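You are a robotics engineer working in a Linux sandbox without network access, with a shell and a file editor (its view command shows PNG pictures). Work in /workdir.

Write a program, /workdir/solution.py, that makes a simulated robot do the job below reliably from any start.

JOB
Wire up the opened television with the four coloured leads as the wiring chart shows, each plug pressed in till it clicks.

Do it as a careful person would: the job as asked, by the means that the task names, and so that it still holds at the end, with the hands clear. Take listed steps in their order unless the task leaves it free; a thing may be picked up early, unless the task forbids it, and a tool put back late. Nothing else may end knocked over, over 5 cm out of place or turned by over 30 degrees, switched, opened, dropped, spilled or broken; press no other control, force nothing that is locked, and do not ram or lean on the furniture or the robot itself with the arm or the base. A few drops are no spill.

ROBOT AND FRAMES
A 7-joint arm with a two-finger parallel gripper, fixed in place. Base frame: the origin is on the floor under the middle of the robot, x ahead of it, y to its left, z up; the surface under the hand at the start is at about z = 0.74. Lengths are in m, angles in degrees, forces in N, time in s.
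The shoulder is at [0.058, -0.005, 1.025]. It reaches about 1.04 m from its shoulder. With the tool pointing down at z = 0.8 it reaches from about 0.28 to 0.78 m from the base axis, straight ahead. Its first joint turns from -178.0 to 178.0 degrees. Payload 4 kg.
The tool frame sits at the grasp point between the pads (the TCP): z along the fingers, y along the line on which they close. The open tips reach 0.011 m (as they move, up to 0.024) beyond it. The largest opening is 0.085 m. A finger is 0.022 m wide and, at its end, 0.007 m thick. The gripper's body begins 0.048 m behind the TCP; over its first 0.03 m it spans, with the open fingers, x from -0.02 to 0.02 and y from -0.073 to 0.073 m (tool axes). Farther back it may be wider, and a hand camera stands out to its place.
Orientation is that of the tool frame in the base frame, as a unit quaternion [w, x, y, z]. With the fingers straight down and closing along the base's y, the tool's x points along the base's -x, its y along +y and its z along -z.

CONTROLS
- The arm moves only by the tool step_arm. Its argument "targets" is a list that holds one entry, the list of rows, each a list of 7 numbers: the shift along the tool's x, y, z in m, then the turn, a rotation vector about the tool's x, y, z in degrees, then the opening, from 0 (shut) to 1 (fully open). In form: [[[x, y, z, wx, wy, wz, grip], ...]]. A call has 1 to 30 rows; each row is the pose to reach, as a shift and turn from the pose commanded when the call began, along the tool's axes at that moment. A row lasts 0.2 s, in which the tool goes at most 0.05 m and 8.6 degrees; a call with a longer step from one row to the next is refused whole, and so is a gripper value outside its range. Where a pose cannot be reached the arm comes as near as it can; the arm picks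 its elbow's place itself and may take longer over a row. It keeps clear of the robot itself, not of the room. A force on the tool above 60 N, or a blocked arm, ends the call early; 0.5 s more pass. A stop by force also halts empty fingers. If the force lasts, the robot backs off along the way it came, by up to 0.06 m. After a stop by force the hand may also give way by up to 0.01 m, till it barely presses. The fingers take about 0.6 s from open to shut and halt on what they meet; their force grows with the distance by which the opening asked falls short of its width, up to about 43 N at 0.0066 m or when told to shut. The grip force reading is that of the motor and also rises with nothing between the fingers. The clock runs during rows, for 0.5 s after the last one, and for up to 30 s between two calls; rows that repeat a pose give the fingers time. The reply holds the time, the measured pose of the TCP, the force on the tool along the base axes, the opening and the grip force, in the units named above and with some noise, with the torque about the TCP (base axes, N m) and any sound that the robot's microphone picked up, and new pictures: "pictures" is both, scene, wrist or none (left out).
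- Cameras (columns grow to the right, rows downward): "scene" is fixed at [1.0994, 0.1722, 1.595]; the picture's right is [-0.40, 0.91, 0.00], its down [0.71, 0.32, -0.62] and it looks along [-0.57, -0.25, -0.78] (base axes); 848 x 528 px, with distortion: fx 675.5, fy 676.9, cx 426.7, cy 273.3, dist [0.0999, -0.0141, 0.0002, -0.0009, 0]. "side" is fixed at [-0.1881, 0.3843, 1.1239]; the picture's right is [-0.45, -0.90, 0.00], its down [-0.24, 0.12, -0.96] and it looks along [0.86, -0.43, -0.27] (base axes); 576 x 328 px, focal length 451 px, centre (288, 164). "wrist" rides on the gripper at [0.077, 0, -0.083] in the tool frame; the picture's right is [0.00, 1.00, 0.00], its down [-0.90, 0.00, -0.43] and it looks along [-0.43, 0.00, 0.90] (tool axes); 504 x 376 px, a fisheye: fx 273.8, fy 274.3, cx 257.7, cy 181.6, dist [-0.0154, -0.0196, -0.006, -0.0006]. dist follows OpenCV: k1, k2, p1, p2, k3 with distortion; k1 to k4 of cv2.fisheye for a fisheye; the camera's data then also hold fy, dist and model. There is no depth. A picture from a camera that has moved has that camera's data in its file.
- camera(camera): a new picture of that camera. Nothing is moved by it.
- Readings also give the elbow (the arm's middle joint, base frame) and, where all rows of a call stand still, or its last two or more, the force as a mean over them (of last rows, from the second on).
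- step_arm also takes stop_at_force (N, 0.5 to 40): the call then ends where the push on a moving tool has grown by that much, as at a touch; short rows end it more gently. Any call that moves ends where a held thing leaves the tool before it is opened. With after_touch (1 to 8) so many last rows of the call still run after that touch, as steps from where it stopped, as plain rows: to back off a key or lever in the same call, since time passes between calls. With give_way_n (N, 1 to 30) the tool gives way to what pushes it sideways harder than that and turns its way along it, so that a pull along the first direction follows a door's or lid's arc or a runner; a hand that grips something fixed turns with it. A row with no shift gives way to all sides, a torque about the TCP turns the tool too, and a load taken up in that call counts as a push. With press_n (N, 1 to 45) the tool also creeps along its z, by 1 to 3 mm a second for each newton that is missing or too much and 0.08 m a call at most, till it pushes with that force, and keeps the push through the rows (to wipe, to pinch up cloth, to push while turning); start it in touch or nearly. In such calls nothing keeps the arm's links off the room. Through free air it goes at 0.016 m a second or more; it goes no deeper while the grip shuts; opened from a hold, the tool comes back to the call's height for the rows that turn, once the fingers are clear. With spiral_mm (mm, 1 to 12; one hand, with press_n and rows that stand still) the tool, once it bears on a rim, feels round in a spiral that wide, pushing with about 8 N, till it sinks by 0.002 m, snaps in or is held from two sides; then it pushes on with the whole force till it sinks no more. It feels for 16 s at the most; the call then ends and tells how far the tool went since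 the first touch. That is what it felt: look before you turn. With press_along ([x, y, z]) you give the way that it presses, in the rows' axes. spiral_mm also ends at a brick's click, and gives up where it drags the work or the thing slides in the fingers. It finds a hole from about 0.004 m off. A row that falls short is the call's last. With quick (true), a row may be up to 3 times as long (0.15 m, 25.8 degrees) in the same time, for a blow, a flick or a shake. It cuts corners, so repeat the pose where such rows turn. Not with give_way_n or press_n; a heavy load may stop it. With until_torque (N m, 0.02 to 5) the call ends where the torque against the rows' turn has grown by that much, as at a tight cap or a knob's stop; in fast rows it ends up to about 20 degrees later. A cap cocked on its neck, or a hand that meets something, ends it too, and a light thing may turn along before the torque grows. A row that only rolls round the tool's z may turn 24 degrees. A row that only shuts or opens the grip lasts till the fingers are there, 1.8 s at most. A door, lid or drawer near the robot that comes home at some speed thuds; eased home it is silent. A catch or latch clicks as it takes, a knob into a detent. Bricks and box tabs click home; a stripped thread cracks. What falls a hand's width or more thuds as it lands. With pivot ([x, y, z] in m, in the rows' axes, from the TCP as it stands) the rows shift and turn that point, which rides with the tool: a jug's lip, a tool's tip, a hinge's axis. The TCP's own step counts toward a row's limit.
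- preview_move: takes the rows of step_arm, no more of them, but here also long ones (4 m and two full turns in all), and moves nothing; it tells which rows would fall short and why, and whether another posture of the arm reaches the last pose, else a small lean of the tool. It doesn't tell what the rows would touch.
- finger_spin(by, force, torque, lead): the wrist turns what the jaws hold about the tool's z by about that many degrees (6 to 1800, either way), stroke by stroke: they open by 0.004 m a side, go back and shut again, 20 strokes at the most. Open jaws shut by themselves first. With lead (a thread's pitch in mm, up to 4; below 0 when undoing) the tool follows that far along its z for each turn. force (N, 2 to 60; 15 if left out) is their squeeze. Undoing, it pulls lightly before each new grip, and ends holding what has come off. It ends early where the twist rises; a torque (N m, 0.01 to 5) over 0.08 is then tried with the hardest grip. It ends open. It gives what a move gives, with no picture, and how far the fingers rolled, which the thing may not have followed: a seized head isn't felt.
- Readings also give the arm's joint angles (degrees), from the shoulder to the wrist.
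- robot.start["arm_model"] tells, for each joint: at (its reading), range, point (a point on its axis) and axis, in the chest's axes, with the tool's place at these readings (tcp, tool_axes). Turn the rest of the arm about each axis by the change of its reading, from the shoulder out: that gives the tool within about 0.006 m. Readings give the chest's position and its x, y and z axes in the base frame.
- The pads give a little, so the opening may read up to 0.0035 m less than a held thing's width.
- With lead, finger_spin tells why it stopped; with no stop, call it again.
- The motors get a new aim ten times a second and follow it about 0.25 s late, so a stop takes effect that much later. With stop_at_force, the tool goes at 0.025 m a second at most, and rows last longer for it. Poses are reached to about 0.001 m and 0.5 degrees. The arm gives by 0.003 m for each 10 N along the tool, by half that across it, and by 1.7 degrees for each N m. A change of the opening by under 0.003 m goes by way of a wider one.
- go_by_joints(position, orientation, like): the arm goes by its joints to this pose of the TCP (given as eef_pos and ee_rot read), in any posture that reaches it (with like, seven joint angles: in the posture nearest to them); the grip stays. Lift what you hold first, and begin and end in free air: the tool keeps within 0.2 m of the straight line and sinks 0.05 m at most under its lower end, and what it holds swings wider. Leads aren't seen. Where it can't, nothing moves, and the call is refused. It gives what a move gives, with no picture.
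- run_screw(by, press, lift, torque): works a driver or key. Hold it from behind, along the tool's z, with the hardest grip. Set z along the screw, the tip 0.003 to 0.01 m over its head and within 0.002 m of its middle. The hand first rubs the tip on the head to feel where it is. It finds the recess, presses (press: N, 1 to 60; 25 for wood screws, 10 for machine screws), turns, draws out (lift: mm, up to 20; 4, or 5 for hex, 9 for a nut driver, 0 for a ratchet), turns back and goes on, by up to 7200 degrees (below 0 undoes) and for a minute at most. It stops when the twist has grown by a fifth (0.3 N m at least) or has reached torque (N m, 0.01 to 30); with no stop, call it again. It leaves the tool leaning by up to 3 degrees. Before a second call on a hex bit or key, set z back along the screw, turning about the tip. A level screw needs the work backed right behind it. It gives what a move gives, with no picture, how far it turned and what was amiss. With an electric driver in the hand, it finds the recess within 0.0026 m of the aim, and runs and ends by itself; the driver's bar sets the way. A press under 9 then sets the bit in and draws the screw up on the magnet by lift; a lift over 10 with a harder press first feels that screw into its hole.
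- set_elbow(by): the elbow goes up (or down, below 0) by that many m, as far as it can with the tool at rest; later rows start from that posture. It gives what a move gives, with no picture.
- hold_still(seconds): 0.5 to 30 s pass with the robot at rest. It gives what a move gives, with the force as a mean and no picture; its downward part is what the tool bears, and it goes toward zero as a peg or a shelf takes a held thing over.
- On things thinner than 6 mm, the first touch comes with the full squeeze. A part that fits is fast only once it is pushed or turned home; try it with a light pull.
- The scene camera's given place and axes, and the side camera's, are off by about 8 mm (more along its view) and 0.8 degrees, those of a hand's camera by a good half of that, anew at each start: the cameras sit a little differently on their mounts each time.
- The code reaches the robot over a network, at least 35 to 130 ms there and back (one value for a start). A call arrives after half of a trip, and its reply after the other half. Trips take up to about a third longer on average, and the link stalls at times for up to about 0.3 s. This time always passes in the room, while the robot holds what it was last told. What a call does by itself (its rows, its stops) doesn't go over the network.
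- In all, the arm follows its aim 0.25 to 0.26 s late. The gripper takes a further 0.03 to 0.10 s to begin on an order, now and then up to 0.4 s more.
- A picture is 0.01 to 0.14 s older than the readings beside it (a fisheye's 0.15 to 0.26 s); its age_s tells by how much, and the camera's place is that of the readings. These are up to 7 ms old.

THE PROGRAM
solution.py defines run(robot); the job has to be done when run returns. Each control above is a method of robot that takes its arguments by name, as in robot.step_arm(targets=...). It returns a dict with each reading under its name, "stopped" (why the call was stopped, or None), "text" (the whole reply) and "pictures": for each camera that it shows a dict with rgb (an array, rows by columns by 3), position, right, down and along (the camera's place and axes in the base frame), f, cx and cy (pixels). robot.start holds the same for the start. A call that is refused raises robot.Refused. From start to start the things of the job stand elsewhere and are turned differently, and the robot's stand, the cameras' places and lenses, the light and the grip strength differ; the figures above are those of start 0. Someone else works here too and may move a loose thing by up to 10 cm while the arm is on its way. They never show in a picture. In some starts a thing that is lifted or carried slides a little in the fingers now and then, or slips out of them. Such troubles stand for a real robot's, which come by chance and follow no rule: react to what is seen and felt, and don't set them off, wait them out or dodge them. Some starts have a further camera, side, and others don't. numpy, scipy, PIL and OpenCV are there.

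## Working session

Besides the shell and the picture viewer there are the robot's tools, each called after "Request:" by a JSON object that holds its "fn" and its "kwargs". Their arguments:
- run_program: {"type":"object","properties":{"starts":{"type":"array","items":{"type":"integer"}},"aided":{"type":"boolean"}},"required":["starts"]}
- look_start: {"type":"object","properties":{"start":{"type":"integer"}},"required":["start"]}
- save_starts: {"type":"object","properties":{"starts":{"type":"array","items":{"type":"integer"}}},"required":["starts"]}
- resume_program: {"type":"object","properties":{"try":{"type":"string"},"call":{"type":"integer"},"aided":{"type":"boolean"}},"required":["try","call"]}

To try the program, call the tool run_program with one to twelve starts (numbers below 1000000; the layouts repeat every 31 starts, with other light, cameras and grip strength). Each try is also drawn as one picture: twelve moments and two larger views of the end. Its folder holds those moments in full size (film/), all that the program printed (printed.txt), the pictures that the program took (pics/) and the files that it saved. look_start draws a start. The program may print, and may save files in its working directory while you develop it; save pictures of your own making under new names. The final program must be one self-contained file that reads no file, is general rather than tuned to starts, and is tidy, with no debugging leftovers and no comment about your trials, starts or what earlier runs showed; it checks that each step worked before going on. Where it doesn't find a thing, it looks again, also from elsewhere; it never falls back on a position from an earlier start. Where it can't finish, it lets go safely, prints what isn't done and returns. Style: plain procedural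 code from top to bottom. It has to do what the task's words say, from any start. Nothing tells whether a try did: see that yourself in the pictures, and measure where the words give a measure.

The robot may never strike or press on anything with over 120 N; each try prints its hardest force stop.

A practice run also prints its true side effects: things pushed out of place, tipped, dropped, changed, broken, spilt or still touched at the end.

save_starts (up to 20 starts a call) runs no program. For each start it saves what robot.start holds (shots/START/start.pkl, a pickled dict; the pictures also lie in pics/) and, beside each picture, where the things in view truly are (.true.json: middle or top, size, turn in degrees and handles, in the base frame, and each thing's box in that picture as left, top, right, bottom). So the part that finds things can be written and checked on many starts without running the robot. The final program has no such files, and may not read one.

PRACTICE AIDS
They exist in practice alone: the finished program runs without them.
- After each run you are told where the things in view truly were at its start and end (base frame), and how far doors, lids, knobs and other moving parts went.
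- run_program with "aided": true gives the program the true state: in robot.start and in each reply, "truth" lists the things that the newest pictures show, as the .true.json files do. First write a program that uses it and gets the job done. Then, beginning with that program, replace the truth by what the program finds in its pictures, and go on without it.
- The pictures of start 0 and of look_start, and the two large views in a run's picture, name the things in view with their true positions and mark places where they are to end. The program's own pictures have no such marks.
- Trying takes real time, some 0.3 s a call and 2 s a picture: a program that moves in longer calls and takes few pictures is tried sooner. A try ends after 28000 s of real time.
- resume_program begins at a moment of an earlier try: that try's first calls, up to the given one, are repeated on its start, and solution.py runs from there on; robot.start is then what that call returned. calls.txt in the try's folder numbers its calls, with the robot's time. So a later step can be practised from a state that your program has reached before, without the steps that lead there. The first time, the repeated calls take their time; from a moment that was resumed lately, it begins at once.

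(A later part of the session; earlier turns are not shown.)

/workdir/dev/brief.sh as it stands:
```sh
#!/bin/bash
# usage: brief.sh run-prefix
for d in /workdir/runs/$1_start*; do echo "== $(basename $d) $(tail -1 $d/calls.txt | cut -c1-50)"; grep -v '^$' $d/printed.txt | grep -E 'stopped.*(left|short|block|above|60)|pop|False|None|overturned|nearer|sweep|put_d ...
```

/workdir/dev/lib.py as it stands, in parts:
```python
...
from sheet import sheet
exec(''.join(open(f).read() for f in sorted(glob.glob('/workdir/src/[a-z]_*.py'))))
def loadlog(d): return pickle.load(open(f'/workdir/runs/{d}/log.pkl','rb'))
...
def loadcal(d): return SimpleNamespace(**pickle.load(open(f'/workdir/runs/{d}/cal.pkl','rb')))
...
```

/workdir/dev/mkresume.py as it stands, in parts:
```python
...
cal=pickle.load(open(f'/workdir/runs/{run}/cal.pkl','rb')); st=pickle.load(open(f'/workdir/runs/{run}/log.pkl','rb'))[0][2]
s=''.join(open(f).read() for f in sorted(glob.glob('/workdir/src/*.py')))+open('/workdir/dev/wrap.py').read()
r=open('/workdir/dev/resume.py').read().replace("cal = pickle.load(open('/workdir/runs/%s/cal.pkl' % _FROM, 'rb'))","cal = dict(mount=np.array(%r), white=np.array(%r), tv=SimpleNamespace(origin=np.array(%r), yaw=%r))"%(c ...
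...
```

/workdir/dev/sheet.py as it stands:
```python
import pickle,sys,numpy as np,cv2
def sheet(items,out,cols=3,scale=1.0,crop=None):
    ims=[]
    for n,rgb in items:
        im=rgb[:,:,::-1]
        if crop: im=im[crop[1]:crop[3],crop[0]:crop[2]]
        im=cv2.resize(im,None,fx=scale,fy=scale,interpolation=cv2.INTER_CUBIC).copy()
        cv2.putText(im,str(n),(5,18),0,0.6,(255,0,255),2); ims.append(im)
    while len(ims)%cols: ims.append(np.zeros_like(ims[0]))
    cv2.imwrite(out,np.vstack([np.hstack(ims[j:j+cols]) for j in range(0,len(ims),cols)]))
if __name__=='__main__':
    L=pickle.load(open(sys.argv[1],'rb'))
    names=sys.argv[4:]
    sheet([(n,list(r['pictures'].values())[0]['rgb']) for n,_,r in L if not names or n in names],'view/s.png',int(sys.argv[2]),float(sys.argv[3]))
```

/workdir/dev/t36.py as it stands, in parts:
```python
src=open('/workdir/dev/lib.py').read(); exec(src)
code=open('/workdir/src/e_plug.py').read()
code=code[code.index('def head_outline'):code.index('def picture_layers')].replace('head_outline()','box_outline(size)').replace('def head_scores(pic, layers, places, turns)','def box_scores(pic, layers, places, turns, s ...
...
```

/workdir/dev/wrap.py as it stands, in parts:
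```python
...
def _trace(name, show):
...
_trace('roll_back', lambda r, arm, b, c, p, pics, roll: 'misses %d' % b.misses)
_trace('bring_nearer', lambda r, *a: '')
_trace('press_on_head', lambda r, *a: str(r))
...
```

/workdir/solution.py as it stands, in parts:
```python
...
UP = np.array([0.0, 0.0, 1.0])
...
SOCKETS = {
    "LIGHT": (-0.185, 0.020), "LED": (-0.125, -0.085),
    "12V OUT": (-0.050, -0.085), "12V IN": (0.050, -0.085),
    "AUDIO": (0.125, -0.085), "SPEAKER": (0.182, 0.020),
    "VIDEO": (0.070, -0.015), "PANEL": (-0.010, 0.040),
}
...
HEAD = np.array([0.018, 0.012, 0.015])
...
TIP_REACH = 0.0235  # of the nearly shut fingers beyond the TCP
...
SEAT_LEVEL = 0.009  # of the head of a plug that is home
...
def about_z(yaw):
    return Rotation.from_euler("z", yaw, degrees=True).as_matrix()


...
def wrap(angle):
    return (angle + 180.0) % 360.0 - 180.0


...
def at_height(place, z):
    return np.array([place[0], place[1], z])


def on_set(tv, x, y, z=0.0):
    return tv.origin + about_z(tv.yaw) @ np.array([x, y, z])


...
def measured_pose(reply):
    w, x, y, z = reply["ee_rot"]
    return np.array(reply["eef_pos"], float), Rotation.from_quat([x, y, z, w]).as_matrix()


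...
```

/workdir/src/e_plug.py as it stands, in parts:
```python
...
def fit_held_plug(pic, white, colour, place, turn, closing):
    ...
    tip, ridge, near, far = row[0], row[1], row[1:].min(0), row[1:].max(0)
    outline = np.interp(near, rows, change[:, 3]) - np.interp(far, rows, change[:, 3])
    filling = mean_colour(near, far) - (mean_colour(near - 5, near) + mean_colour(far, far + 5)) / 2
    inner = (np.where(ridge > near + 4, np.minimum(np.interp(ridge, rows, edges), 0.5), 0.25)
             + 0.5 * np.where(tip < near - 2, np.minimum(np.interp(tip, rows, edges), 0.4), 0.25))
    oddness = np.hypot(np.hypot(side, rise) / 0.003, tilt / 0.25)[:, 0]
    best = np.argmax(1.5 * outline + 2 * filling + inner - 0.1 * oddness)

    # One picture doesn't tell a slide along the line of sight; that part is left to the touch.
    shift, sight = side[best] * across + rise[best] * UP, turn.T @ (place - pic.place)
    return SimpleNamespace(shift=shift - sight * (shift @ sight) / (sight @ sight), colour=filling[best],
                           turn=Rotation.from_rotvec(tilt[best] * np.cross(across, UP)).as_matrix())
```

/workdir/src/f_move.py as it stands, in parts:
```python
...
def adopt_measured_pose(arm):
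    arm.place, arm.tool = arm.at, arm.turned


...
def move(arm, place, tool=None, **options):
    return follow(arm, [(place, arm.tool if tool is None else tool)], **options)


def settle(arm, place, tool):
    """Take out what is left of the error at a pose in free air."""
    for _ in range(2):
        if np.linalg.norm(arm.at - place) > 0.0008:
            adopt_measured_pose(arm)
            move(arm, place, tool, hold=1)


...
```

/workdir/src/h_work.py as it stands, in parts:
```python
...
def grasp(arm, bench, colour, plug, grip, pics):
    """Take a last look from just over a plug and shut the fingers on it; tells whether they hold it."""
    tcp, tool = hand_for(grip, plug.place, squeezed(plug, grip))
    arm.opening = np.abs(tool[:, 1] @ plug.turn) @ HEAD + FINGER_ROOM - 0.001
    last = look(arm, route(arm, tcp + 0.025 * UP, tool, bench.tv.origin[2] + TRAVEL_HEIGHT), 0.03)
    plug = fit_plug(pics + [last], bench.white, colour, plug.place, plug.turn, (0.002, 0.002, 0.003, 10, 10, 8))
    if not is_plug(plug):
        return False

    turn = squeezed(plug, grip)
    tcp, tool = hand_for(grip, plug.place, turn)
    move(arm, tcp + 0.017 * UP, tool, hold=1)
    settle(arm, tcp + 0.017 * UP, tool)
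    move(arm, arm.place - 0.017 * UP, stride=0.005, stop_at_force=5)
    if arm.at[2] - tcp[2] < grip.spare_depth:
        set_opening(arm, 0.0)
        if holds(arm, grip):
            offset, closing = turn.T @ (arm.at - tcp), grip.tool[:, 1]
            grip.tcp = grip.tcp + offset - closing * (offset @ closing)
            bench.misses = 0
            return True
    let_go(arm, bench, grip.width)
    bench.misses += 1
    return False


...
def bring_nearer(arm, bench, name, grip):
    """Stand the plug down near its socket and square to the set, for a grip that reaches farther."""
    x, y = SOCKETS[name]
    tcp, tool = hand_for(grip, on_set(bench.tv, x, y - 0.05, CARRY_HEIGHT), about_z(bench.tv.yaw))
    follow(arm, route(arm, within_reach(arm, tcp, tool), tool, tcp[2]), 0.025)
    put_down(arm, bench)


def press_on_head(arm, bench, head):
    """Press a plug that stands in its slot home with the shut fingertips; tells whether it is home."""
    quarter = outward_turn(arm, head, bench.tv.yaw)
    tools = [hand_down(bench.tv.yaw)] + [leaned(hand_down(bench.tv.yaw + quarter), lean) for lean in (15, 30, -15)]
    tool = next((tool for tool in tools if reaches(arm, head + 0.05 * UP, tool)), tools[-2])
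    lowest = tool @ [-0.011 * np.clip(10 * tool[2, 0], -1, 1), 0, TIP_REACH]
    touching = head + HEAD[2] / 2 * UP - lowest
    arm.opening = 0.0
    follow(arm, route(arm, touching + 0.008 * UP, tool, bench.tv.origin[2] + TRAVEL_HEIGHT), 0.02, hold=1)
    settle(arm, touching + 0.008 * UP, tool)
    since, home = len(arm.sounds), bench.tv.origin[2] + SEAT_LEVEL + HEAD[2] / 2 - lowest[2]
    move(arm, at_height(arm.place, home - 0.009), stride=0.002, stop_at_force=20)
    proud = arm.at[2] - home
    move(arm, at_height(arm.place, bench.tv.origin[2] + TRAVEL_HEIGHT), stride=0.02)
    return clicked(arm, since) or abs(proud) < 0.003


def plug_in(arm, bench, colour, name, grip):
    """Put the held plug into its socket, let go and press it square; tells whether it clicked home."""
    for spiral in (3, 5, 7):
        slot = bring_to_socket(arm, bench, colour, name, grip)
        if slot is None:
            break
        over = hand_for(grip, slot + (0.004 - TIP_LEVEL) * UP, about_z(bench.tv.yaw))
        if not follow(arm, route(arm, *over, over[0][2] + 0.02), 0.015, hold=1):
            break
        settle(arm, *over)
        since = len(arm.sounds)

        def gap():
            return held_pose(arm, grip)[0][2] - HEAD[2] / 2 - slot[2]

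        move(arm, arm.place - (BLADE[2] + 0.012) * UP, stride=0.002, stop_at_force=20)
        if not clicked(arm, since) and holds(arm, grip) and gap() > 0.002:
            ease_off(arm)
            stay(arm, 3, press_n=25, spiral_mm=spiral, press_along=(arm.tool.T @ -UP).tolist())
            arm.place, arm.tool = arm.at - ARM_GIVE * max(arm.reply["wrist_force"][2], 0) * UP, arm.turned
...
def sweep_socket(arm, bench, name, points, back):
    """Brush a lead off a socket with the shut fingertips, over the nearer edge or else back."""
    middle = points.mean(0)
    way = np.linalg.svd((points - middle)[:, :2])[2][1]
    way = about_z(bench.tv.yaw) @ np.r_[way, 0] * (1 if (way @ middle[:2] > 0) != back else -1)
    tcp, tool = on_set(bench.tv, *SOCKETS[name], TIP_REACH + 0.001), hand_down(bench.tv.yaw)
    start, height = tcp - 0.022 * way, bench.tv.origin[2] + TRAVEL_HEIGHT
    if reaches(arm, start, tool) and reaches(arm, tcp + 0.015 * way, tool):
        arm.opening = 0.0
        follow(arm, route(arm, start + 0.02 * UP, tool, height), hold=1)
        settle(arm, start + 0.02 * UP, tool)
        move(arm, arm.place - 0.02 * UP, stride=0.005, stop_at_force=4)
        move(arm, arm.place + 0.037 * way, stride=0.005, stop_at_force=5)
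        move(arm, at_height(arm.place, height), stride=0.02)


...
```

Request:
{"fn": "run_program", "kwargs": {"starts": [1130,1161,1192,1223], "aided": true}}

```text
start 1130: the program ran to its end; ended at 538 s after 209 calls; force stops 0; side effects: none; picture: runs/026_start1130/film.png
truly, at the start (base frame, m): orange lead middle [0.594, 0.534, 0.747]; orange plug middle [0.664, 0.501, 0.758], turned -135.0 degrees; orange plug middle [0.627, 0.464, 0.758], turned -135.0 degrees; red lead middle [0.506, 0.446, 0.747]; red plug middle [0.575, 0.413, 0.758], turned -135.0 degrees; red plug middle [0.538, 0.376, 0.758], turned -135.0 degrees; blue lead middle [0.417, 0.357, 0.747]; blue plug middle [0.487, 0.324, 0.758], turned -135.0 degrees; blue plug middle [0.45, 0.288, 0.758], turned -135.0 degrees; yellow lead middle [0.329, 0.268, 0.747]; yellow plug middle [0.398, 0.236, 0.758], turned -135.0 degrees; yellow plug middle [0.362, 0.199, 0.758], turned -135.0 degrees; opened television middle [0.648, 0.2, 0.762], turned -134.0 degrees
truly, at the end (base frame, m): orange lead middle [0.706, 0.393, 0.768]; orange plug middle [0.791, 0.32, 0.785], turned -133.0 degrees; orange plug middle [0.673, 0.349, 0.785], turned -134.0 degrees; red lead middle [0.533, 0.303, 0.767]; red plug middle [0.622, 0.295, 0.784], turned -134.0 degrees; red plug middle [0.553, 0.223, 0.785], turned -134.0 degrees; blue lead middle [0.591, 0.222, 0.774]; blue plug middle [0.685, 0.18, 0.785], turned -135.0 degrees; blue plug middle [0.59, 0.16, 0.785], turned -134.0 degrees; yellow lead middle [0.46, 0.137, 0.77]; yellow plug middle [0.501, 0.168, 0.784], turned -132.0 degrees; yellow plug middle [0.538, 0.054, 0.784], turned -133.0 degrees; opened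 television middle [0.649, 0.2, 0.762], turned -134.0 degrees; wiring chart middle [0.874, 0.042, 0.873], turned -130.0 degrees

start 1161: the program ran to its end; ended at 507 s after 195 calls; force stops 0; side effects: none; picture: runs/026_start1161/film.png
truly, at the start (base frame, m): orange lead middle [0.594, 0.534, 0.747]; orange plug middle [0.664, 0.501, 0.758], turned -135.0 degrees; orange plug middle [0.627, 0.464, 0.758], turned -135.0 degrees; red lead middle [0.506, 0.446, 0.747]; red plug middle [0.575, 0.413, 0.758], turned -135.0 degrees; red plug middle [0.538, 0.376, 0.758], turned -135.0 degrees; blue lead middle [0.417, 0.357, 0.747]; blue plug middle [0.487, 0.324, 0.758], turned -135.0 degrees; blue plug middle [0.45, 0.288, 0.758], turned -135.0 degrees; yellow lead middle [0.329, 0.268, 0.747]; yellow plug middle [0.398, 0.236, 0.758], turned -135.0 degrees; yellow plug middle [0.362, 0.199, 0.758], turned -135.0 degrees; opened television middle [0.648, 0.2, 0.762], turned -134.0 degrees; wiring chart middle [0.874, 0.042, 0.873], turned -130.0 degrees
truly, at the end (base frame, m): orange lead middle [0.706, 0.392, 0.768]; orange plug middle [0.791, 0.32, 0.785], turned -133.0 degrees; orange plug middle [0.673, 0.349, 0.784], turned -133.0 degrees; red lead middle [0.534, 0.304, 0.767]; red plug middle [0.621, 0.295, 0.784], turned -134.0 degrees; red plug middle [0.553, 0.222, 0.784], turned -134.0 degrees; blue lead middle [0.591, 0.222, 0.774]; blue plug middle [0.684, 0.18, 0.785], turned -135.0 degrees; blue plug middle [0.59, 0.16, 0.785], turned -134.0 degrees; yellow lead middle [0.46, 0.136, 0.77]; yellow plug middle [0.501, 0.168, 0.784], turned -133.0 degrees; yellow plug middle [0.538, 0.054, 0.784], turned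 -132.0 degrees; opened television middle [0.648, 0.2, 0.762], turned -134.0 degrees; wiring chart middle [0.874, 0.042, 0.873], turned -130.0 degrees

start 1192: the program ran to its end; ended at 418 s after 185 calls; force stops 0; side effects: none; picture: runs/026_start1192/film.png
truly, at the start (base frame, m): orange lead middle [0.594, 0.534, 0.747]; orange plug middle [0.664, 0.501, 0.758], turned -135.0 degrees; orange plug middle [0.627, 0.464, 0.758], turned -135.0 degrees; red lead middle [0.506, 0.446, 0.747]; red plug middle [0.575, 0.413, 0.758], turned -135.0 degrees; red plug middle [0.538, 0.376, 0.758], turned -135.0 degrees; blue lead middle [0.417, 0.357, 0.747]; blue plug middle [0.487, 0.324, 0.758], turned -135.0 degrees; blue plug middle [0.45, 0.288, 0.758], turned -135.0 degrees; yellow lead middle [0.329, 0.268, 0.747]; yellow plug middle [0.398, 0.236, 0.758], turned -135.0 degrees; yellow plug middle [0.362, 0.199, 0.758], turned -135.0 degrees; opened television middle [0.648, 0.2, 0.762], turned -134.0 degrees
truly, at the end (base frame, m): orange lead middle [0.705, 0.392, 0.768]; orange plug middle [0.79, 0.32, 0.785], turned -133.0 degrees; orange plug middle [0.673, 0.349, 0.785], turned -133.0 degrees; red lead middle [0.534, 0.304, 0.767]; red plug middle [0.621, 0.295, 0.785], turned -134.0 degrees; red plug middle [0.553, 0.223, 0.785], turned -134.0 degrees; blue lead middle [0.591, 0.222, 0.774]; blue plug middle [0.684, 0.18, 0.785], turned -135.0 degrees; blue plug middle [0.59, 0.16, 0.785], turned -134.0 degrees; yellow lead middle [0.46, 0.137, 0.77]; yellow plug middle [0.501, 0.168, 0.784], turned -133.0 degrees; yellow plug middle [0.538, 0.054, 0.784], turned -134.0 degrees; opened television middle [0.648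, 0.2, 0.762], turned -134.0 degrees; wiring chart middle [0.874, 0.042, 0.873], turned -130.0 degrees

start 1223: the program ran to its end; ended at 423 s after 174 calls; force stops 0; side effects: none; picture: runs/026_start1223/film.png
truly, at the start (base frame, m): orange lead middle [0.594, 0.534, 0.747]; orange plug middle [0.664, 0.501, 0.758], turned -135.0 degrees; orange plug middle [0.627, 0.464, 0.758], turned -135.0 degrees; red lead middle [0.506, 0.446, 0.747]; red plug middle [0.575, 0.413, 0.758], turned -135.0 degrees; red plug middle [0.538, 0.376, 0.758], turned -135.0 degrees; blue lead middle [0.417, 0.357, 0.747]; blue plug middle [0.487, 0.324, 0.758], turned -135.0 degrees; blue plug middle [0.45, 0.288, 0.758], turned -135.0 degrees; yellow lead middle [0.329, 0.268, 0.747]; yellow plug middle [0.398, 0.236, 0.758], turned -135.0 degrees; yellow plug middle [0.362, 0.199, 0.758], turned -135.0 degrees
truly, at the end (base frame, m): orange lead middle [0.706, 0.392, 0.768]; orange plug middle [0.79, 0.32, 0.785], turned -133.0 degrees; orange plug middle [0.673, 0.349, 0.784], turned -134.0 degrees; red lead middle [0.534, 0.304, 0.767]; red plug middle [0.622, 0.295, 0.785], turned -134.0 degrees; red plug middle [0.553, 0.223, 0.784], turned -134.0 degrees; blue lead middle [0.591, 0.222, 0.774]; blue plug middle [0.685, 0.18, 0.785], turned -135.0 degrees; blue plug middle [0.59, 0.16, 0.785], turned -134.0 degrees; yellow lead middle [0.46, 0.138, 0.77]; yellow plug middle [0.501, 0.168, 0.784], turned -133.0 degrees; yellow plug middle [0.538, 0.055, 0.784], turned -134.0 degrees; opened television middle [0.649, 0.2, 0.762], turned -134.0 degrees; wiring chart middle [0.874, 0.042, 0.873], turned -130.0 degrees
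```

```bash
cd /workdir; cp final_v1.py solution.py; bash dev/brief.sh 026; grep -v '^$' runs/026_start1130/printed.txt | grep -A32 'plug_in orange LED' | cut -c1-170
```

```text
== 026_start1130 209 537.8 s step_arm
#173 t423 press_on_head False
#173 t423 plug_in orange LIGHT False err [-41.9   4.2   9.1] yaw 22 tilt 0/1
== 026_start1161 195 506.5 s step_arm
#104 t261 press_on_head False
#104 t261 plug_in yellow AUDIO False err [ 0.4 65.1 31.8] yaw 15 tilt 0/22
== 026_start1192 185 417.7 s step_arm
== 026_start1223 174 423.0 s step_arm
#143 t334 plug_in orange LED True err [ 0.1 -0.6 -0.9] yaw 0 tilt 0/1
#146 t345 fit_plug orange n2 s0.74 c0.20 l0.56 err [0.5 0.  1.3] yaw 3 tilt 10/7
#147 t348 fit_plug orange n3 s0.75 c0.23 l0.57 err [0.2 0.3 0.4] yaw 2 tilt 8/7
#151 t354 pick_up orange LIGHT misses 0 -> (0.012, [9.9, -0.0, 23.9]) w 0.0122
#152 t358 fit_held_plug c0.58 shift [-2.1 -0.  -0.4] tilt [ 0. 20.] | nominal err [ 2.4 -0.8  0.7] yaw 0 tilt 0/12 | fit err [-1.5 -0.8  0.1] yaw 0 tilt 20/12
#152 t358 bring_to_socket [ 0.3 -0.1  0. ]
#160 t387 fit_held_plug c0.39 shift [0.4 0.  0.2] tilt [0. 9.] | nominal err [-1.4 -0.3  0.4] yaw 0 tilt 0/8 | fit err [-1.9 -0.2  0.3] yaw 0 tilt 9/8
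#160 t387 bring_to_socket [-0.3  0.4  0. ]
      #166 ['stopped in row 3: it sank and bears again, or is held from t'] F [0.0, -0.4, 2.2]
#173 t423 press_on_head False
#173 t423 plug_in orange LIGHT False err [-41.9   4.2   9.1] yaw 22 tilt 0/1
#182 t453 search_plugs {'orange': [((0.91), (0.41), (0.5), [-0.144, 0.015, -0.003])]}
#184 t475 fit_plug orange n2 s0.99 c0.46 l0.66 err [-0.6 -0.9 -0.5] yaw 1 tilt 5/1
#185 t478 fit_plug orange n3 s0.96 c0.47 l0.50 err [ 0.4 -1.1 -0.7] yaw 1 tilt 1/1
#189 t484 pick_up orange LIGHT misses 0 -> (0.012, [11.5, -0.0, 24.7]) w 0.0119
#190 t487 fit_held_plug c0.53 shift [-1.   0.  -0.2] tilt [0. 0.] | nominal err [ 0.2 -0.1  0. ] yaw -0 tilt 0/3 | fit err [-0.8 -0.1 -0.2] yaw -0 tilt 0/3
#190 t487 bring_to_socket [ 0.3 -0.2  0. ]
      #195 ['heard: snap', 'stopped in row 3: it sank and bears again, or is held from t'] F [0.4, 0.1, 0.3]
#203 t514 press_on_head True
#203 t514 plug_in orange LIGHT True err [ 0.4 -1.1 -0.9] yaw -1 tilt 0/0
#208 t528 fit_plug red n4 s1.10 c0.46 l0.56 err [ 0.1 -0.2 -0.5] yaw 1 tilt 0/0 proud 0.4
#208 t528 fit_plug red n4 s1.04 c0.43 l0.52 err [-0.1 -0.7 -0.1] yaw 1 tilt 1/0 proud -0.2
#208 t528 fit_plug orange n4 s0.91 c0.39 l0.41 err [-1.3 -0.7 -1.3] yaw -0 tilt 1/0 proud -0.5
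#208 t528 fit_plug orange n3 s0.97 c0.39 l0.51 err [-0.1 -0.4 -0.5] yaw -2 tilt 2/0 proud 0.4
#208 t528 fit_plug yellow n4 s1.11 c0.54 l0.58 err [-0.1 -0.5  0.1] yaw -0 tilt 2/0 proud -0.0
#208 t528 fit_plug yellow n2 s1.08 c0.58 l0.62 err [ 0.1  0.1 -0.1] yaw 1 tilt 4/0 proud -0.2
#208 t528 fit_plug blue n3 s0.83 c0.23 l0.36 err [-0.1  0.1 -1.7] yaw -0 tilt 2/0 proud -0.8
#208 t528 fit_plug blue n4 s1.00 c0.39 l0.50 err [ 0.2 -0.4 -1.1] yaw 0 tilt 5/0 proud -0.2
All four leads are plugged in as the chart shows.
```

```bash
cd /workdir; md5sum solution.py final_v1.py; cat src/*.py | md5sum; grep -v '^$' runs/026_start1161/printed.txt | grep -A22 'plug_in red 12V OUT' | cut -c1-170; cat > dev/t50.py <<'EOF'
exec(open('/workdir/dev/lib.py').read())
d,a,b,name=sys.argv[1],int(sys.argv[2]),int(sys.argv[3]),sys.argv[4]
L=loadlog(d); C=loadcal(d); R=about_z(C.tv.yaw); s=on_set(C.tv,*SOCKETS[name])
for i in range(a,b):
    n,k,r=L[i]; p,t=measured_pose(r)
    print(i,np.round(R.T@(p+TIP_REACH*t[:,2]-s)*1000,1),np.round(R.T@r['wrist_force'],1),r['gripper_width'],{x:v for x,v in k.items() if x in('stop_at_force','spiral_mm')},(r['stopped'] or '')[:50],[l[:110] for l in r['text'].splitlines() if 'since' in l or 'heard' in l])
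EOF
python3 dev/t50.py 026_start1130 152 174 LIGHT;  python3 dev/t50.py 026_start1161 88 105 AUDIO
```

```text
6c3c0b508f954c5f173b41bc77ddf4e5  solution.py
6c3c0b508f954c5f173b41bc77ddf4e5  final_v1.py
6c3c0b508f954c5f173b41bc77ddf4e5  -
#85 t216 plug_in red 12V OUT True err [0.2 0.  0.8] yaw 1 tilt 0/0
#88 t224 fit_plug yellow n2 s1.05 c0.60 l0.89 err [-0.3 -0.4  0.8] yaw 2 tilt 3/0
#89 t227 fit_plug yellow n3 s1.05 c0.57 l0.84 err [-0.3 -0.6  0.3] yaw -1 tilt 2/0
#92 t232 pick_up yellow AUDIO misses 0 -> (0.018, [0.0, -0.9, 21.1]) w 0.0178
#93 t235 fit_held_plug c0.34 shift [ 0.   3.6 -2.6] tilt [15.  0.] | nominal err [ 0.2 -1.4  7.5] yaw -0 tilt 0/16 | fit err [0.2 4.7 4.1] yaw -0 tilt 15/16
#93 t235 bring_to_socket [-1.1  1.2  0. ]
      #96 ['stopped in row 10: the force on the tool changed by as much '] F [-0.2, -0.9, 1.3]
      #98 ['stopped in row 3: it sank and bears again, or is held from t'] F [-1.2, -0.8, 0.9]
#104 t261 press_on_head False
#104 t261 plug_in yellow AUDIO False err [ 0.4 65.1 31.8] yaw 15 tilt 0/22
#113 t299 search_plugs {'yellow': [((1.19), (0.65), (0.61), [0.124, -0.148, -0.021]), ((1.15), (0.75), (0.71), [0.198, -0.208, -0.017])]}
#115 t316 fit_plug yellow n2 s1.15 c0.69 l0.82 err [ 1.5 -0.4  0.3] yaw 5 tilt 16/22
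#116 t319 fit_plug yellow n3 s1.16 c0.67 l0.78 err [ 0.8 -0.6  1.1] yaw 5 tilt 15/22
#120 t324 pick_up yellow AUDIO misses 0 -> (0.018, [0.0, -1.0, 21.2]) w 0.0187
#121 t327 fit_held_plug c0.30 shift [ 0.   1.  -0.7] tilt [3. 0.] | nominal err [0.5 0.2 0.9] yaw 1 tilt 0/3 | fit err [0.5 1.5 0.1] yaw 1 tilt 3/3
#121 t327 bring_to_socket [-0.8  0.8  0. ]
      #123 ['heard: snap', 'stopped in row 14: the force on the tool changed by as much '] F [-0.1, 0.8, 0.9]
#130 t342 press_on_head True
#130 t342 plug_in yellow AUDIO True err [0.5 0.7 0.8] yaw -0 tilt 0/0
#133 t352 fit_plug yellow n2 s1.01 c0.59 l0.89 err [-1.2 -0.2 -0.3] yaw -4 tilt 11/3
#134 t355 fit_plug yellow n3 s1.05 c0.59 l0.82 err [-0.5 -0.4 -0.9] yaw -3 tilt 5/3
#137 t359 pick_up yellow SPEAKER misses 0 -> (0.018, [0.0, 0.2, 20.0]) w 0.0185
#138 t364 fit_held_plug c0.32 shift [ 0.   0.3 -0.2] tilt [5. 0.] | nominal err [ 0.4 -0.7 -0.2] yaw -1 tilt 0/1 | fit err [ 0.4 -0.  -0.4] yaw -1 tilt 5/1
152 [21.8 -0.3 47.2] [-0.3  0.8 -0.3] 0.0122 {}  []
153 [ 7.9 -0.5 45.4] [ 0.2 -0.8 -0.1] 0.0122 {}  []
154 [ 8.9 -1.3 43.2] [ 0.3  0.1 -0.6] 0.0122 {}  []
155 [ 8.6 -1.3 42.4] [ 0.2  0.1 -0.3] 0.0122 {}  []
156 [ 8.5 -0.9 21.5] [-0.3  0.6  1.3] 0.0122 {'stop_at_force': 20}  []
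157 [ 8.6 -1.  21.5] [-0.1  0.1  0.6] 0.0122 {}  []
158 [ 6.3 -3.6 21.4] [ 3.4 -0.7  8.3] 0.0122 {'spiral_mm': 3}  ['the tool went since the first touch: [-0.0003, 0.0034, 0.0]']
159 [ 5.8 -3.6 21.4] [ 2.7 -0.2  4.6] 0.0122 {}  []
160 [ 42.7 -13.   43.8] [ 0.8 -0.6  0. ] 0.0122 {}  []
161 [ 42.6 -13.   43.9] [ 0.2 -0.4 -0.2] 0.0122 {}  []
162 [ 42.3 -12.8  42.8] [ 0.4 -0.2 -0.4] 0.0122 {}  []
163 [ 41.6 -13.2  43.1] [-0.4 -0.1 -0.2] 0.0122 {}  []
164 [ 41.1 -13.7  20.2] [-0.7 -0.6  0.5] 0.0122 {'stop_at_force': 20}  []
165 [ 41.2 -13.6  19.2] [ 0.2  0.1 -0.4] 0.0122 {}  []
166 [43.6 -6.5  3.4] [0.3 0.3 2.2] 0.0122 {'spiral_mm': 5} stopped in row 3: it sank and bears again, or is h ['the tool went since the first touch: [0.0031, -0.008, -0.0073]']
167 [43.1 -6.3  3.6] [ 0.5 -0.7  0.9] 0.0122 {}  []
168 [43.2 -6.1  3.7] [-0.1 -0.6 -0.4] 0.0229 {}  []
169 [42.  -6.8 47.1] [ 0.8  0.2 -0.1] 0.0229 {}  []
170 [-10.5   0.2  33.3] [0.2 0.4 0.4] 0.0 {}  []
171 [-9.8 -1.  33.2] [ 0.8 -0.4  0.9] 0.0 {}  []
172 [-9.2 -0.8 12.8] [ 0.6  0.6 -0.1] 0.0 {'stop_at_force': 20}  []
173 [-9.4 -0.5 50.1] [ 0.1 -1.   0. ] 0.0 {}  []
88 [  68.4 -155.7   45.9] [0.8 0.2 0.4] 0.0289 {}  []
89 [  20.3 -120.1    4.1] [0.2 0.2 0.3] 0.0289 {}  []
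90 [  19.7 -123.1   -3.6] [ 0.2  0.4 -1.1] 0.0289 {}  []
91 [  20.  -123.6  -19.8] [ 0.7 -0.   0.7] 0.0289 {'stop_at_force': 5}  []
92 [  20.2 -123.8  -19.9] [-0.7  1.2 -0.4] 0.0178 {}  []
93 [ -0.9 -22.8  43.3] [-0.2 -0.2  0.3] 0.0178 {}  []
94 [-0.  -7.2 24. ] [-0.1  0.2 -0.7] 0.0178 {}  []
95 [-0.8 -5.9 22.8] [-0.9 -0.2  0. ] 0.0178 {}  []
96 [-1.6 -4.3 20.9] [0.8 0.5 1.3] 0.0178 {'stop_at_force': 20} stopped in row 10: the force on the tool changed b []
97 [-1.4 -4.8 21. ] [-0.4 -0.2  0. ] 0.0178 {}  []
98 [ -3.8 -18.4   4.1] [ 1.4 -0.3  0.9] 0.0178 {'spiral_mm': 3} stopped in row 3: it sank and bears again, or is h ['the tool went since the first touch: [-0.0069, 0.0094, -0.0171]']
99 [ -3.9 -18.6   4.1] [-0.4 -0.8  1.5] 0.0178 {}  []
100 [ -3.8 -18.6   4. ] [-0.1  0.1  0.4] 0.0288 {}  []
101 [ -4.5 -19.   49.1] [-0.2  0.4 -0.5] 0.0288 {}  []
102 [-0.  -0.8 28.1] [ 0.8 -0.2 -0.2] 0.0 {}  []
103 [-0.8 -1.1  7. ] [ 0.2 -0.2 -0.1] 0.0 {'stop_at_force': 20}  []
104 [-2.4 -2.8 46.6] [-0.6 -0.4  0. ] 0.0 {}  []
```

```bash
cd /workdir; python3 - <<'EOF'
import glob,re,numpy as np
rows=[]
for p in sorted(glob.glob('/workdir/runs/0[12]*/printed.txt')):
    d=p.split('/')[-2]
    Ls=[l for l in open(p) if l.strip()]
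    for i,l in enumerate(Ls):
        m=re.search(r'#(\d+) .*fit_held_plug c(\S+) shift \[(.*?)\] tilt \[(.*?)\] \| nominal err \[(.*?)\] yaw (\S+) tilt \d+/(\d+) \| fit err \[(.*?)\]',l)
        if not m or int(m[7])>45 or 'None' in Ls[i+1]: continue
        nom=np.array(m[5].split(),float); fit=np.array(m[8].split(),float)
        if np.linalg.norm(nom)<3 and int(m[7])<10: continue
        nxt=[]
        for x in Ls[i+2:i+8]:
            if 'fit_held' in x: nxt.append('again'); break
            if 'plug_in' in x: nxt.append('True' if ' True' in x else 'False'); break
            if 'snap' in x: nxt.append('snap'+('-sp' if 'sank' in x else ''))
            elif 'sank' in x: nxt.append('sank')
        print(d,m[1],'nom',nom,'tilt',m[7],'est',m[4].split(),'fit',fit,nxt)
EOF
```

```text
010_start16 141 nom [-0.2 -0.6  0.9] tilt 10 est ['12.', '0.'] fit [-0.2  0.6  1. ] ['snap', 'True']
010_start16 202 nom [ 1.2 -1.3  1.5] tilt 11 est ['0.', '14.'] fit [-1.  -1.3  1.3] ['snap-sp', 'True']
011_start26 39 nom [-0.3 -2.2  1.2] tilt 12 est ['10.', '0.'] fit [-0.3  0.8 -0.7] ['snap', 'True']
011_start26 103 nom [ 0.3 -4.7  0.7] tilt 33 est ['18.', '0.'] fit [ 0.3 -0.9 -0.7] ['snap-sp', 'True']
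012_start30 136 nom [ 6.5  0.6 -0.8] tilt 24 est ['0.', '24.'] fit [-0.3  0.7 -1.2] ['snap', 'True']
013_start2 225 nom [-0.2 -8.9 -6.2] tilt 12 est ['3.', '0.'] fit [-0.2 -5.6 -8.5] ['snap', 'True']
013_start30 87 nom [-1.6  0.9  2.6] tilt 8 est ['-2.', '0.'] fit [-1.6  1.2  2.3] ['snap', 'True']
014_start16 70 nom [-0.  -0.7  8.2] tilt 24 est ['20.', '0.'] fit [-0.   6.3  4. ] ['snap-sp', 'True']
015_start12 213 nom [ 2.9 -2.9  6.9] tilt 18 est ['5.', '0.'] fit [2.9 2.1 3.6] ['again']
015_start12 220 nom [0.  1.8 3.6] tilt 8 est ['6.', '0.'] fit [0.  3.3 2.7] ['snap', 'True']
019_start5 108 nom [1.6 0.2 1.7] tilt 13 est ['3.', '0.'] fit [1.4 0.9 1.4] ['snap-sp', 'True']
021_start14 22 nom [-0.5 -0.6 -3.3] tilt 1 est ['0.', '3.'] fit [ 0.1 -0.6 -3.2] ['snap', 'True']
022_start101 84 nom [-0.  -0.8 -3.4] tilt 1 est ['2.', '0.'] fit [ 0.1 -0.7 -3.5] ['snap', 'True']
022_start108 20 nom [ 0.5 -0.4  4.1] tilt 14 est ['10.', '0.'] fit [0.4 2.5 2.6] ['snap', 'True']
022_start108 94 nom [-0.1 -6.3  0.7] tilt 44 est ['27.', '0.'] fit [-0.1 -1.3 -0.8] ['snap-sp', 'True']
022_start115 38 nom [-0.6 -5.7  1.8] tilt 43 est ['36.', '0.'] fit [-0.8  0.6 -0.1] ['snap', 'True']
023_start185 128 nom [0.6 1.  2.8] tilt 3 est ['0.', '2.'] fit [-0.7  1.   2.5] ['snap', 'True']
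023_start192 131 nom [2.2 0.7 0.7] tilt 10 est ['0.', '14.'] fit [-0.6  0.7  0.5] ['snap', 'True']
024_start233 143 nom [-0.  -0.4  3.5] tilt 12 est ['14.', '0.'] fit [-0.2  3.2  1.5] ['snap-sp', 'True']
026_start1130 152 nom [ 2.4 -0.8  0.7] tilt 12 est ['0.', '20.'] fit [-1.5 -0.8  0.1] ['again']
026_start1161 93 nom [ 0.2 -1.4  7.5] tilt 16 est ['15.', '0.'] fit [0.2 4.7 4.1] ['sank', 'False']
026_start1161 157 nom [-0.2 -1.   6.9] tilt 3 est ['0.', '20.'] fit [-6.1 -1.   5.1] ['snap-sp', 'True']
```

```bash
cd /workdir; python3 - <<'EOF'
def sub(p,old,new):
    p='/workdir/src/'+p; s=open(p).read(); assert s.count(old)==1,(p,old); open(p,'w').write(s.replace(old,new))
sub('e_plug.py','''    # One picture doesn't tell a slide along the line of sight; that part is left to the touch.
    shift, sight = side[best] * across + rise[best] * UP, turn.T @ (place - pic.place)
    return SimpleNamespace(shift=shift - sight * (shift @ sight) / (sight @ sight), colour=filling[best],
''','''    # One picture doesn't tell a slide along the line of sight: take the least one, a fall counting for less.
    shift, sight = side[best] * across + rise[best] * UP, turn.T @ (place - pic.place)
    weighted = sight * (1, 1, 0.2)
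    return SimpleNamespace(shift=shift - sight * (shift @ weighted) / (sight @ weighted), colour=filling[best],
''')
sub('f_move.py','''    """Take out what is left of the error at a pose in free air."""
    for _ in range(2):
        if np.linalg.norm(arm.at - place) > 0.0008:
            adopt_measured_pose(arm)
            move(arm, place, tool, hold=1)
''','''    """Take out what is left of the error at a pose in free air; tells whether the hand is in line with it."""
    for _ in range(2):
        if np.linalg.norm(arm.at - place) > 0.0008:
            adopt_measured_pose(arm)
            move(arm, place, tool, hold=1)
    return np.linalg.norm((arm.at - place)[:2]) < 0.003
''')
sub('h_work.py','''    settle(arm, tcp + 0.017 * UP, tool)
    move(arm, arm.place - 0.017 * UP, stride=0.005, stop_at_force=5)
''','''    if settle(arm, tcp + 0.017 * UP, tool):
        move(arm, arm.place - 0.017 * UP, stride=0.005, stop_at_force=5)
''')
sub('h_work.py','''    settle(arm, touching + 0.008 * UP, tool)
    since, home = len(arm.sounds), bench.tv.origin[2] + SEAT_LEVEL + HEAD[2] / 2 - lowest[2]
    move(arm, at_height(arm.place, home - 0.009), stride=0.002, stop_at_force=20)
''','''    since, home = len(arm.sounds), bench.tv.origin[2] + SEAT_LEVEL + HEAD[2] / 2 - lowest[2]
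    if settle(arm, touching + 0.008 * UP, tool):
        move(arm, at_height(arm.place, home - 0.009), stride=0.002, stop_at_force=20)
''')
sub('h_work.py','''        settle(arm, *over)
        since = len(arm.sounds)
''','''        if not settle(arm, *over):
            bring_nearer(arm, bench, name, grip)
            return False
        since = len(arm.sounds)
''')
sub('h_work.py','''        settle(arm, start + 0.02 * UP, tool)
        move(arm, arm.place - 0.02 * UP, stride=0.005, stop_at_force=4)
        move(arm, arm.place + 0.037 * way, stride=0.005, stop_at_force=5)
''','''        if settle(arm, start + 0.02 * UP, tool):
            move(arm, arm.place - 0.02 * UP, stride=0.005, stop_at_force=4)
            move(arm, arm.place + 0.037 * way, stride=0.005, stop_at_force=5)
''')
p='/workdir/dev/wrap.py'; s=open(p).read()
s=s.replace("_trace('bring_nearer'","_trace('settle', lambda r, arm, p, t: None if np.linalg.norm((arm.at - p)[:2]) < 0.0015 else '%s %s' % (bool(r), np.round((arm.at - p) * 1000, 1)))\n_trace('bring_nearer'")
open(p,'w').write(s)
EOF
awk 'length>120' src/*.py; sed -n '/^def bring_nearer/,/^# ---.*the job/p' src/h_work.py; cat src/*.py dev/wrap.py > solution.py; python3 -c "import ast;ast.parse(open('solution.py').read())"
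```

```text
def bring_nearer(arm, bench, name, grip):
    """Stand the plug down near its socket and square to the set, for a grip that reaches farther."""
    x, y = SOCKETS[name]
    tcp, tool = hand_for(grip, on_set(bench.tv, x, y - 0.05, CARRY_HEIGHT), about_z(bench.tv.yaw))
    follow(arm, route(arm, within_reach(arm, tcp, tool), tool, tcp[2]), 0.025)
    put_down(arm, bench)


def press_on_head(arm, bench, head):
    """Press a plug that stands in its slot home with the shut fingertips; tells whether it is home."""
    quarter = outward_turn(arm, head, bench.tv.yaw)
    tools = [hand_down(bench.tv.yaw)] + [leaned(hand_down(bench.tv.yaw + quarter), lean) for lean in (15, 30, -15)]
    tool = next((tool for tool in tools if reaches(arm, head + 0.05 * UP, tool)), tools[-2])
    lowest = tool @ [-0.011 * np.clip(10 * tool[2, 0], -1, 1), 0, TIP_REACH]
    touching = head + HEAD[2] / 2 * UP - lowest
    arm.opening = 0.0
    follow(arm, route(arm, touching + 0.008 * UP, tool, bench.tv.origin[2] + TRAVEL_HEIGHT), 0.02, hold=1)
    since, home = len(arm.sounds), bench.tv.origin[2] + SEAT_LEVEL + HEAD[2] / 2 - lowest[2]
    if settle(arm, touching + 0.008 * UP, tool):
        move(arm, at_height(arm.place, home - 0.009), stride=0.002, stop_at_force=20)
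    proud = arm.at[2] - home
    move(arm, at_height(arm.place, bench.tv.origin[2] + TRAVEL_HEIGHT), stride=0.02)
    return clicked(arm, since) or abs(proud) < 0.003


def plug_in(arm, bench, colour, name, grip):
    """Put the held plug into its socket, let go and press it square; tells whether it clicked home."""
    for spiral in (3, 5, 7):
        slot = bring_to_socket(arm, bench, colour, name, grip)
        if slot is None:
            break
        over = hand_for(grip, slot + (0.004 - TIP_LEVEL) * UP, about_z(bench.tv.yaw))
        if not follow(arm, route(arm, *over, over[0][2] + 0.02), 0.015, hold=1):
            break
        if not settle(arm, *over):
            bring_nearer(arm, bench, name, grip)
            return False
        since = len(arm.sounds)

        def gap():
            return held_pose(arm, grip)[0][2] - HEAD[2] / 2 - slot[2]

        move(arm, arm.place - (BLADE[2] + 0.012) * UP, stride=0.002, stop_at_force=20)
        if not clicked(arm, since) and holds(arm, grip) and gap() > 0.002:
            ease_off(arm)
            stay(arm, 3, press_n=25, spiral_mm=spiral, press_along=(arm.tool.T @ -UP).tolist())
            arm.place, arm.tool = arm.at - ARM_GIVE * max(arm.reply["wrist_force"][2], 0) * UP, arm.turned
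        ease_off(arm)
        if not holds(arm, grip):
            break
        if clicked(arm, since) or gap() < 0.005:
            let_go(arm, bench, grip.width)
            press_on_head(arm, bench, slot + (HEAD[2] / 2 + 0.005) * UP)
            return clicked(arm, since)
    put_down(arm, bench)
    return False


# ---------------------------------------------------------------- the job
```

Request:
{"fn": "run_program", "kwargs": {"starts": [1130,1161,1039,108,115,233], "aided": true}}

```text
start 1130: the program ran to its end; ended at 453 s after 190 calls; force stops 0; side effects: none; picture: runs/027_start1130/film.png
truly, at the start (base frame, m): orange lead middle [0.594, 0.534, 0.747]; orange plug middle [0.664, 0.501, 0.758], turned -135.0 degrees; orange plug middle [0.627, 0.464, 0.758], turned -135.0 degrees; red lead middle [0.506, 0.446, 0.747]; red plug middle [0.575, 0.413, 0.758], turned -135.0 degrees; red plug middle [0.538, 0.376, 0.758], turned -135.0 degrees; blue lead middle [0.417, 0.357, 0.747]; blue plug middle [0.487, 0.324, 0.758], turned -135.0 degrees; blue plug middle [0.45, 0.288, 0.758], turned -135.0 degrees; yellow lead middle [0.329, 0.268, 0.747]; yellow plug middle [0.398, 0.236, 0.758], turned -135.0 degrees; yellow plug middle [0.362, 0.199, 0.758], turned -135.0 degrees; opened television middle [0.648, 0.2, 0.762], turned -134.0 degrees
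truly, at the end (base frame, m): orange lead middle [0.706, 0.392, 0.768]; orange plug middle [0.79, 0.32, 0.785], turned -132.0 degrees; orange plug middle [0.673, 0.349, 0.785], turned -134.0 degrees; red lead middle [0.534, 0.304, 0.767]; red plug middle [0.622, 0.295, 0.785], turned -134.0 degrees; red plug middle [0.553, 0.223, 0.785], turned -134.0 degrees; blue lead middle [0.591, 0.222, 0.774]; blue plug middle [0.685, 0.18, 0.784], turned -135.0 degrees; blue plug middle [0.59, 0.16, 0.784], turned -134.0 degrees; yellow lead middle [0.46, 0.137, 0.77]; yellow plug middle [0.501, 0.168, 0.784], turned -133.0 degrees; yellow plug middle [0.538, 0.055, 0.784], turned -133.0 degrees; opened television middle [0.648, 0.2, 0.762], turned -134.0 degrees; wiring chart middle [0.874, 0.042, 0.873], turned -130.0 degrees

start 1161: the program ran to its end; ended at 418 s after 175 calls; force stops 0; side effects: none; picture: runs/027_start1161/film.png
truly, at the start (base frame, m): orange lead middle [0.594, 0.534, 0.747]; orange plug middle [0.664, 0.501, 0.758], turned -135.0 degrees; orange plug middle [0.627, 0.464, 0.758], turned -135.0 degrees; red lead middle [0.506, 0.446, 0.747]; red plug middle [0.575, 0.413, 0.758], turned -135.0 degrees; red plug middle [0.538, 0.376, 0.758], turned -135.0 degrees; blue lead middle [0.417, 0.357, 0.747]; blue plug middle [0.487, 0.324, 0.758], turned -135.0 degrees; blue plug middle [0.45, 0.288, 0.758], turned -135.0 degrees; yellow lead middle [0.329, 0.268, 0.747]; yellow plug middle [0.398, 0.236, 0.758], turned -135.0 degrees; yellow plug middle [0.362, 0.199, 0.758], turned -135.0 degrees; opened television middle [0.648, 0.2, 0.762], turned -134.0 degrees; wiring chart middle [0.874, 0.042, 0.873],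 turned -130.0 degrees
truly, at the end (base frame, m): orange lead middle [0.705, 0.393, 0.768]; orange plug middle [0.79, 0.32, 0.785], turned -135.0 degrees; orange plug middle [0.673, 0.35, 0.785], turned -134.0 degrees; red lead middle [0.534, 0.303, 0.767]; red plug middle [0.621, 0.295, 0.785], turned -133.0 degrees; red plug middle [0.553, 0.223, 0.784], turned -134.0 degrees; blue lead middle [0.591, 0.222, 0.774]; blue plug middle [0.685, 0.18, 0.785], turned -135.0 degrees; blue plug middle [0.59, 0.16, 0.785], turned -133.0 degrees; yellow lead middle [0.46, 0.137, 0.771]; yellow plug middle [0.501, 0.168, 0.784], turned -132.0 degrees; yellow plug middle [0.538, 0.055, 0.784], turned -133.0 degrees; opened television middle [0.648, 0.2, 0.762], turned -134.0 degrees; wiring chart middle [0.874, 0.042, 0.873], turned -130.0 degrees

start 1039: the program ran to its end; ended at 570 s after 236 calls; force stops 0; side effects: none; picture: runs/027_start1039/film.png
truly, at the start (base frame, m): orange lead middle [0.747, 0.057, 0.747]; orange plug middle [0.774, -0.015, 0.758], turned 180.0 degrees; orange plug middle [0.721, -0.015, 0.758], turned -180.0 degrees; red lead middle [0.623, 0.057, 0.747]; red plug middle [0.649, -0.015, 0.758], turned 180.0 degrees; red plug middle [0.596, -0.015, 0.758], turned -180.0 degrees; blue lead middle [0.498, 0.057, 0.747]; blue plug middle [0.524, -0.015, 0.758], turned 180.0 degrees; blue plug middle [0.471, -0.015, 0.758], turned -180.0 degrees; yellow lead middle [0.372, 0.057, 0.747]; yellow plug middle [0.399, -0.015, 0.758], turned 180.0 degrees; yellow plug middle [0.346, -0.015, 0.758], turned -180.0 degrees; opened television middle [0.598, -0.186, 0.762], turned 178.0 degrees; wiring chart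 middle [0.585, -0.479, 0.873], turned 175.0 degrees
truly, at the end (base frame, m): orange lead middle [0.781, -0.101, 0.768]; orange plug middle [0.782, -0.212, 0.785], turned 177.0 degrees; orange plug middle [0.726, -0.105, 0.784], turned 178.0 degrees; red lead middle [0.603, -0.031, 0.767]; red plug middle [0.651, -0.102, 0.785], turned 178.0 degrees; red plug middle [0.551, -0.099, 0.784], turned 177.0 degrees; blue lead middle [0.577, -0.128, 0.775]; blue plug middle [0.606, -0.226, 0.784], turned 178.0 degrees; blue plug middle [0.528, -0.168, 0.784], turned 177.0 degrees; yellow lead middle [0.424, -0.087, 0.771]; yellow plug middle [0.476, -0.097, 0.784], turned 179.0 degrees; yellow plug middle [0.415, -0.2, 0.784], turned 178.0 degrees; opened television middle [0.598, -0.186, 0.762], turned 178.0 degrees; wiring chart middle [0.585, -0.479, 0.873], turned 175.0 degrees

start 108: the program ran to its end; ended at 466 s after 201 calls; force stops 0; side effects: none; picture: runs/027_start108/film.png
truly, at the start (base frame, m): orange lead middle [0.747, 0.057, 0.747]; orange plug middle [0.774, -0.015, 0.758], turned 180.0 degrees; orange plug middle [0.721, -0.015, 0.758], turned -180.0 degrees; red lead middle [0.623, 0.057, 0.747]; red plug middle [0.649, -0.015, 0.758], turned 180.0 degrees; red plug middle [0.596, -0.015, 0.758], turned -180.0 degrees; blue lead middle [0.498, 0.057, 0.747]; blue plug middle [0.524, -0.015, 0.758], turned 180.0 degrees; blue plug middle [0.471, -0.015, 0.758], turned -180.0 degrees; yellow lead middle [0.372, 0.057, 0.747]; yellow plug middle [0.399, -0.015, 0.758], turned 180.0 degrees; yellow plug middle [0.346, -0.015, 0.758], turned -180.0 degrees
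truly, at the end (base frame, m): orange lead middle [0.721, -0.1, 0.768]; orange plug middle [0.729, -0.211, 0.785], turned -179.0 degrees; orange plug middle [0.667, -0.107, 0.785], turned -179.0 degrees; red lead middle [0.537, -0.04, 0.767]; red plug middle [0.592, -0.109, 0.785], turned -179.0 degrees; red plug middle [0.492, -0.111, 0.784], turned -179.0 degrees; blue lead middle [0.519, -0.138, 0.774]; blue plug middle [0.555, -0.235, 0.784], turned -179.0 degrees; blue plug middle [0.474, -0.181, 0.785], turned -179.0 degrees; yellow lead middle [0.365, -0.106, 0.771]; yellow plug middle [0.417, -0.113, 0.784], turned -178.0 degrees; yellow plug middle [0.362, -0.219, 0.784], turned -178.0 degrees; opened television middle [0.544, -0.195, 0.762], turned -179.0 degrees; wiring chart middle [0.585, -0.451, 0.873], turned 179.0 degrees

start 115: the program ran to its end; ended at 371 s after 177 calls; force stops 0; side effects: none; picture: runs/027_start115/film.png
truly, at the start (base frame, m): orange lead middle [0.747, 0.107, 0.747]; orange plug middle [0.774, 0.035, 0.758], turned 180.0 degrees; orange plug middle [0.721, 0.035, 0.758], turned -180.0 degrees; red lead middle [0.623, 0.107, 0.747]; red plug middle [0.649, 0.035, 0.758], turned 180.0 degrees; red plug middle [0.596, 0.035, 0.758], turned -180.0 degrees; blue lead middle [0.498, 0.107, 0.747]; blue plug middle [0.524, 0.035, 0.758], turned 180.0 degrees; blue plug middle [0.471, 0.035, 0.758], turned -180.0 degrees; yellow lead middle [0.372, 0.107, 0.747]; yellow plug middle [0.399, 0.035, 0.758], turned 180.0 degrees; yellow plug middle [0.346, 0.035, 0.758], turned -180.0 degrees
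truly, at the end (base frame, m): orange lead middle [0.693, -0.05, 0.768]; orange plug middle [0.7, -0.161, 0.784], turned 179.0 degrees; orange plug middle [0.639, -0.056, 0.785], turned -179.0 degrees; red lead middle [0.511, 0.013, 0.767]; red plug middle [0.564, -0.057, 0.784], turned 180.0 degrees; red plug middle [0.464, -0.057, 0.784], turned 180.0 degrees; blue lead middle [0.491, -0.085, 0.774]; blue plug middle [0.525, -0.182, 0.784], turned 180.0 degrees; blue plug middle [0.444, -0.127, 0.784], turned 179.0 degrees; yellow lead middle [0.336, -0.051, 0.77]; yellow plug middle [0.389, -0.057, 0.784], turned -179.0 degrees; yellow plug middle [0.332, -0.163, 0.784], turned -179.0 degrees; opened television middle [0.514, -0.142, 0.762], turned -180.0 degrees; wiring chart middle [0.638, -0.447, 0.873], turned -175.0 degrees

start 233: the program ran to its end; ended at 466 s after 205 calls; force stops 0; side effects: none; picture: runs/027_start233/film.png
truly, at the start (base frame, m): orange lead middle [0.747, 0.057, 0.747]; orange plug middle [0.774, -0.015, 0.758], turned 180.0 degrees; orange plug middle [0.721, -0.015, 0.758], turned -180.0 degrees; red lead middle [0.623, 0.057, 0.747]; red plug middle [0.649, -0.015, 0.758], turned 180.0 degrees; red plug middle [0.596, -0.015, 0.758], turned -180.0 degrees; blue lead middle [0.498, 0.057, 0.747]; blue plug middle [0.524, -0.015, 0.758], turned 180.0 degrees; blue plug middle [0.471, -0.015, 0.758], turned -180.0 degrees; yellow lead middle [0.372, 0.057, 0.747]; yellow plug middle [0.399, -0.015, 0.758], turned 180.0 degrees; yellow plug middle [0.346, -0.015, 0.758], turned -180.0 degrees; opened television middle [0.598, -0.186, 0.762], turned 178.0 degrees; wiring chart middle [0.585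, -0.479, 0.873], turned 175.0 degrees
truly, at the end (base frame, m): orange lead middle [0.781, -0.101, 0.768]; orange plug middle [0.782, -0.212, 0.785], turned 179.0 degrees; orange plug middle [0.726, -0.105, 0.785], turned 178.0 degrees; red lead middle [0.603, -0.031, 0.767]; red plug middle [0.651, -0.102, 0.785], turned 178.0 degrees; red plug middle [0.551, -0.099, 0.784], turned 178.0 degrees; blue lead middle [0.577, -0.128, 0.774]; blue plug middle [0.607, -0.226, 0.785], turned 177.0 degrees; blue plug middle [0.529, -0.168, 0.784], turned 178.0 degrees; yellow lead middle [0.424, -0.088, 0.77]; yellow plug middle [0.476, -0.097, 0.784], turned 179.0 degrees; yellow plug middle [0.415, -0.2, 0.784], turned 178.0 degrees; opened television middle [0.598, -0.186, 0.762], turned 178.0 degrees; wiring chart middle [0.585, -0.479, 0.873], turned 175.0 degrees
```

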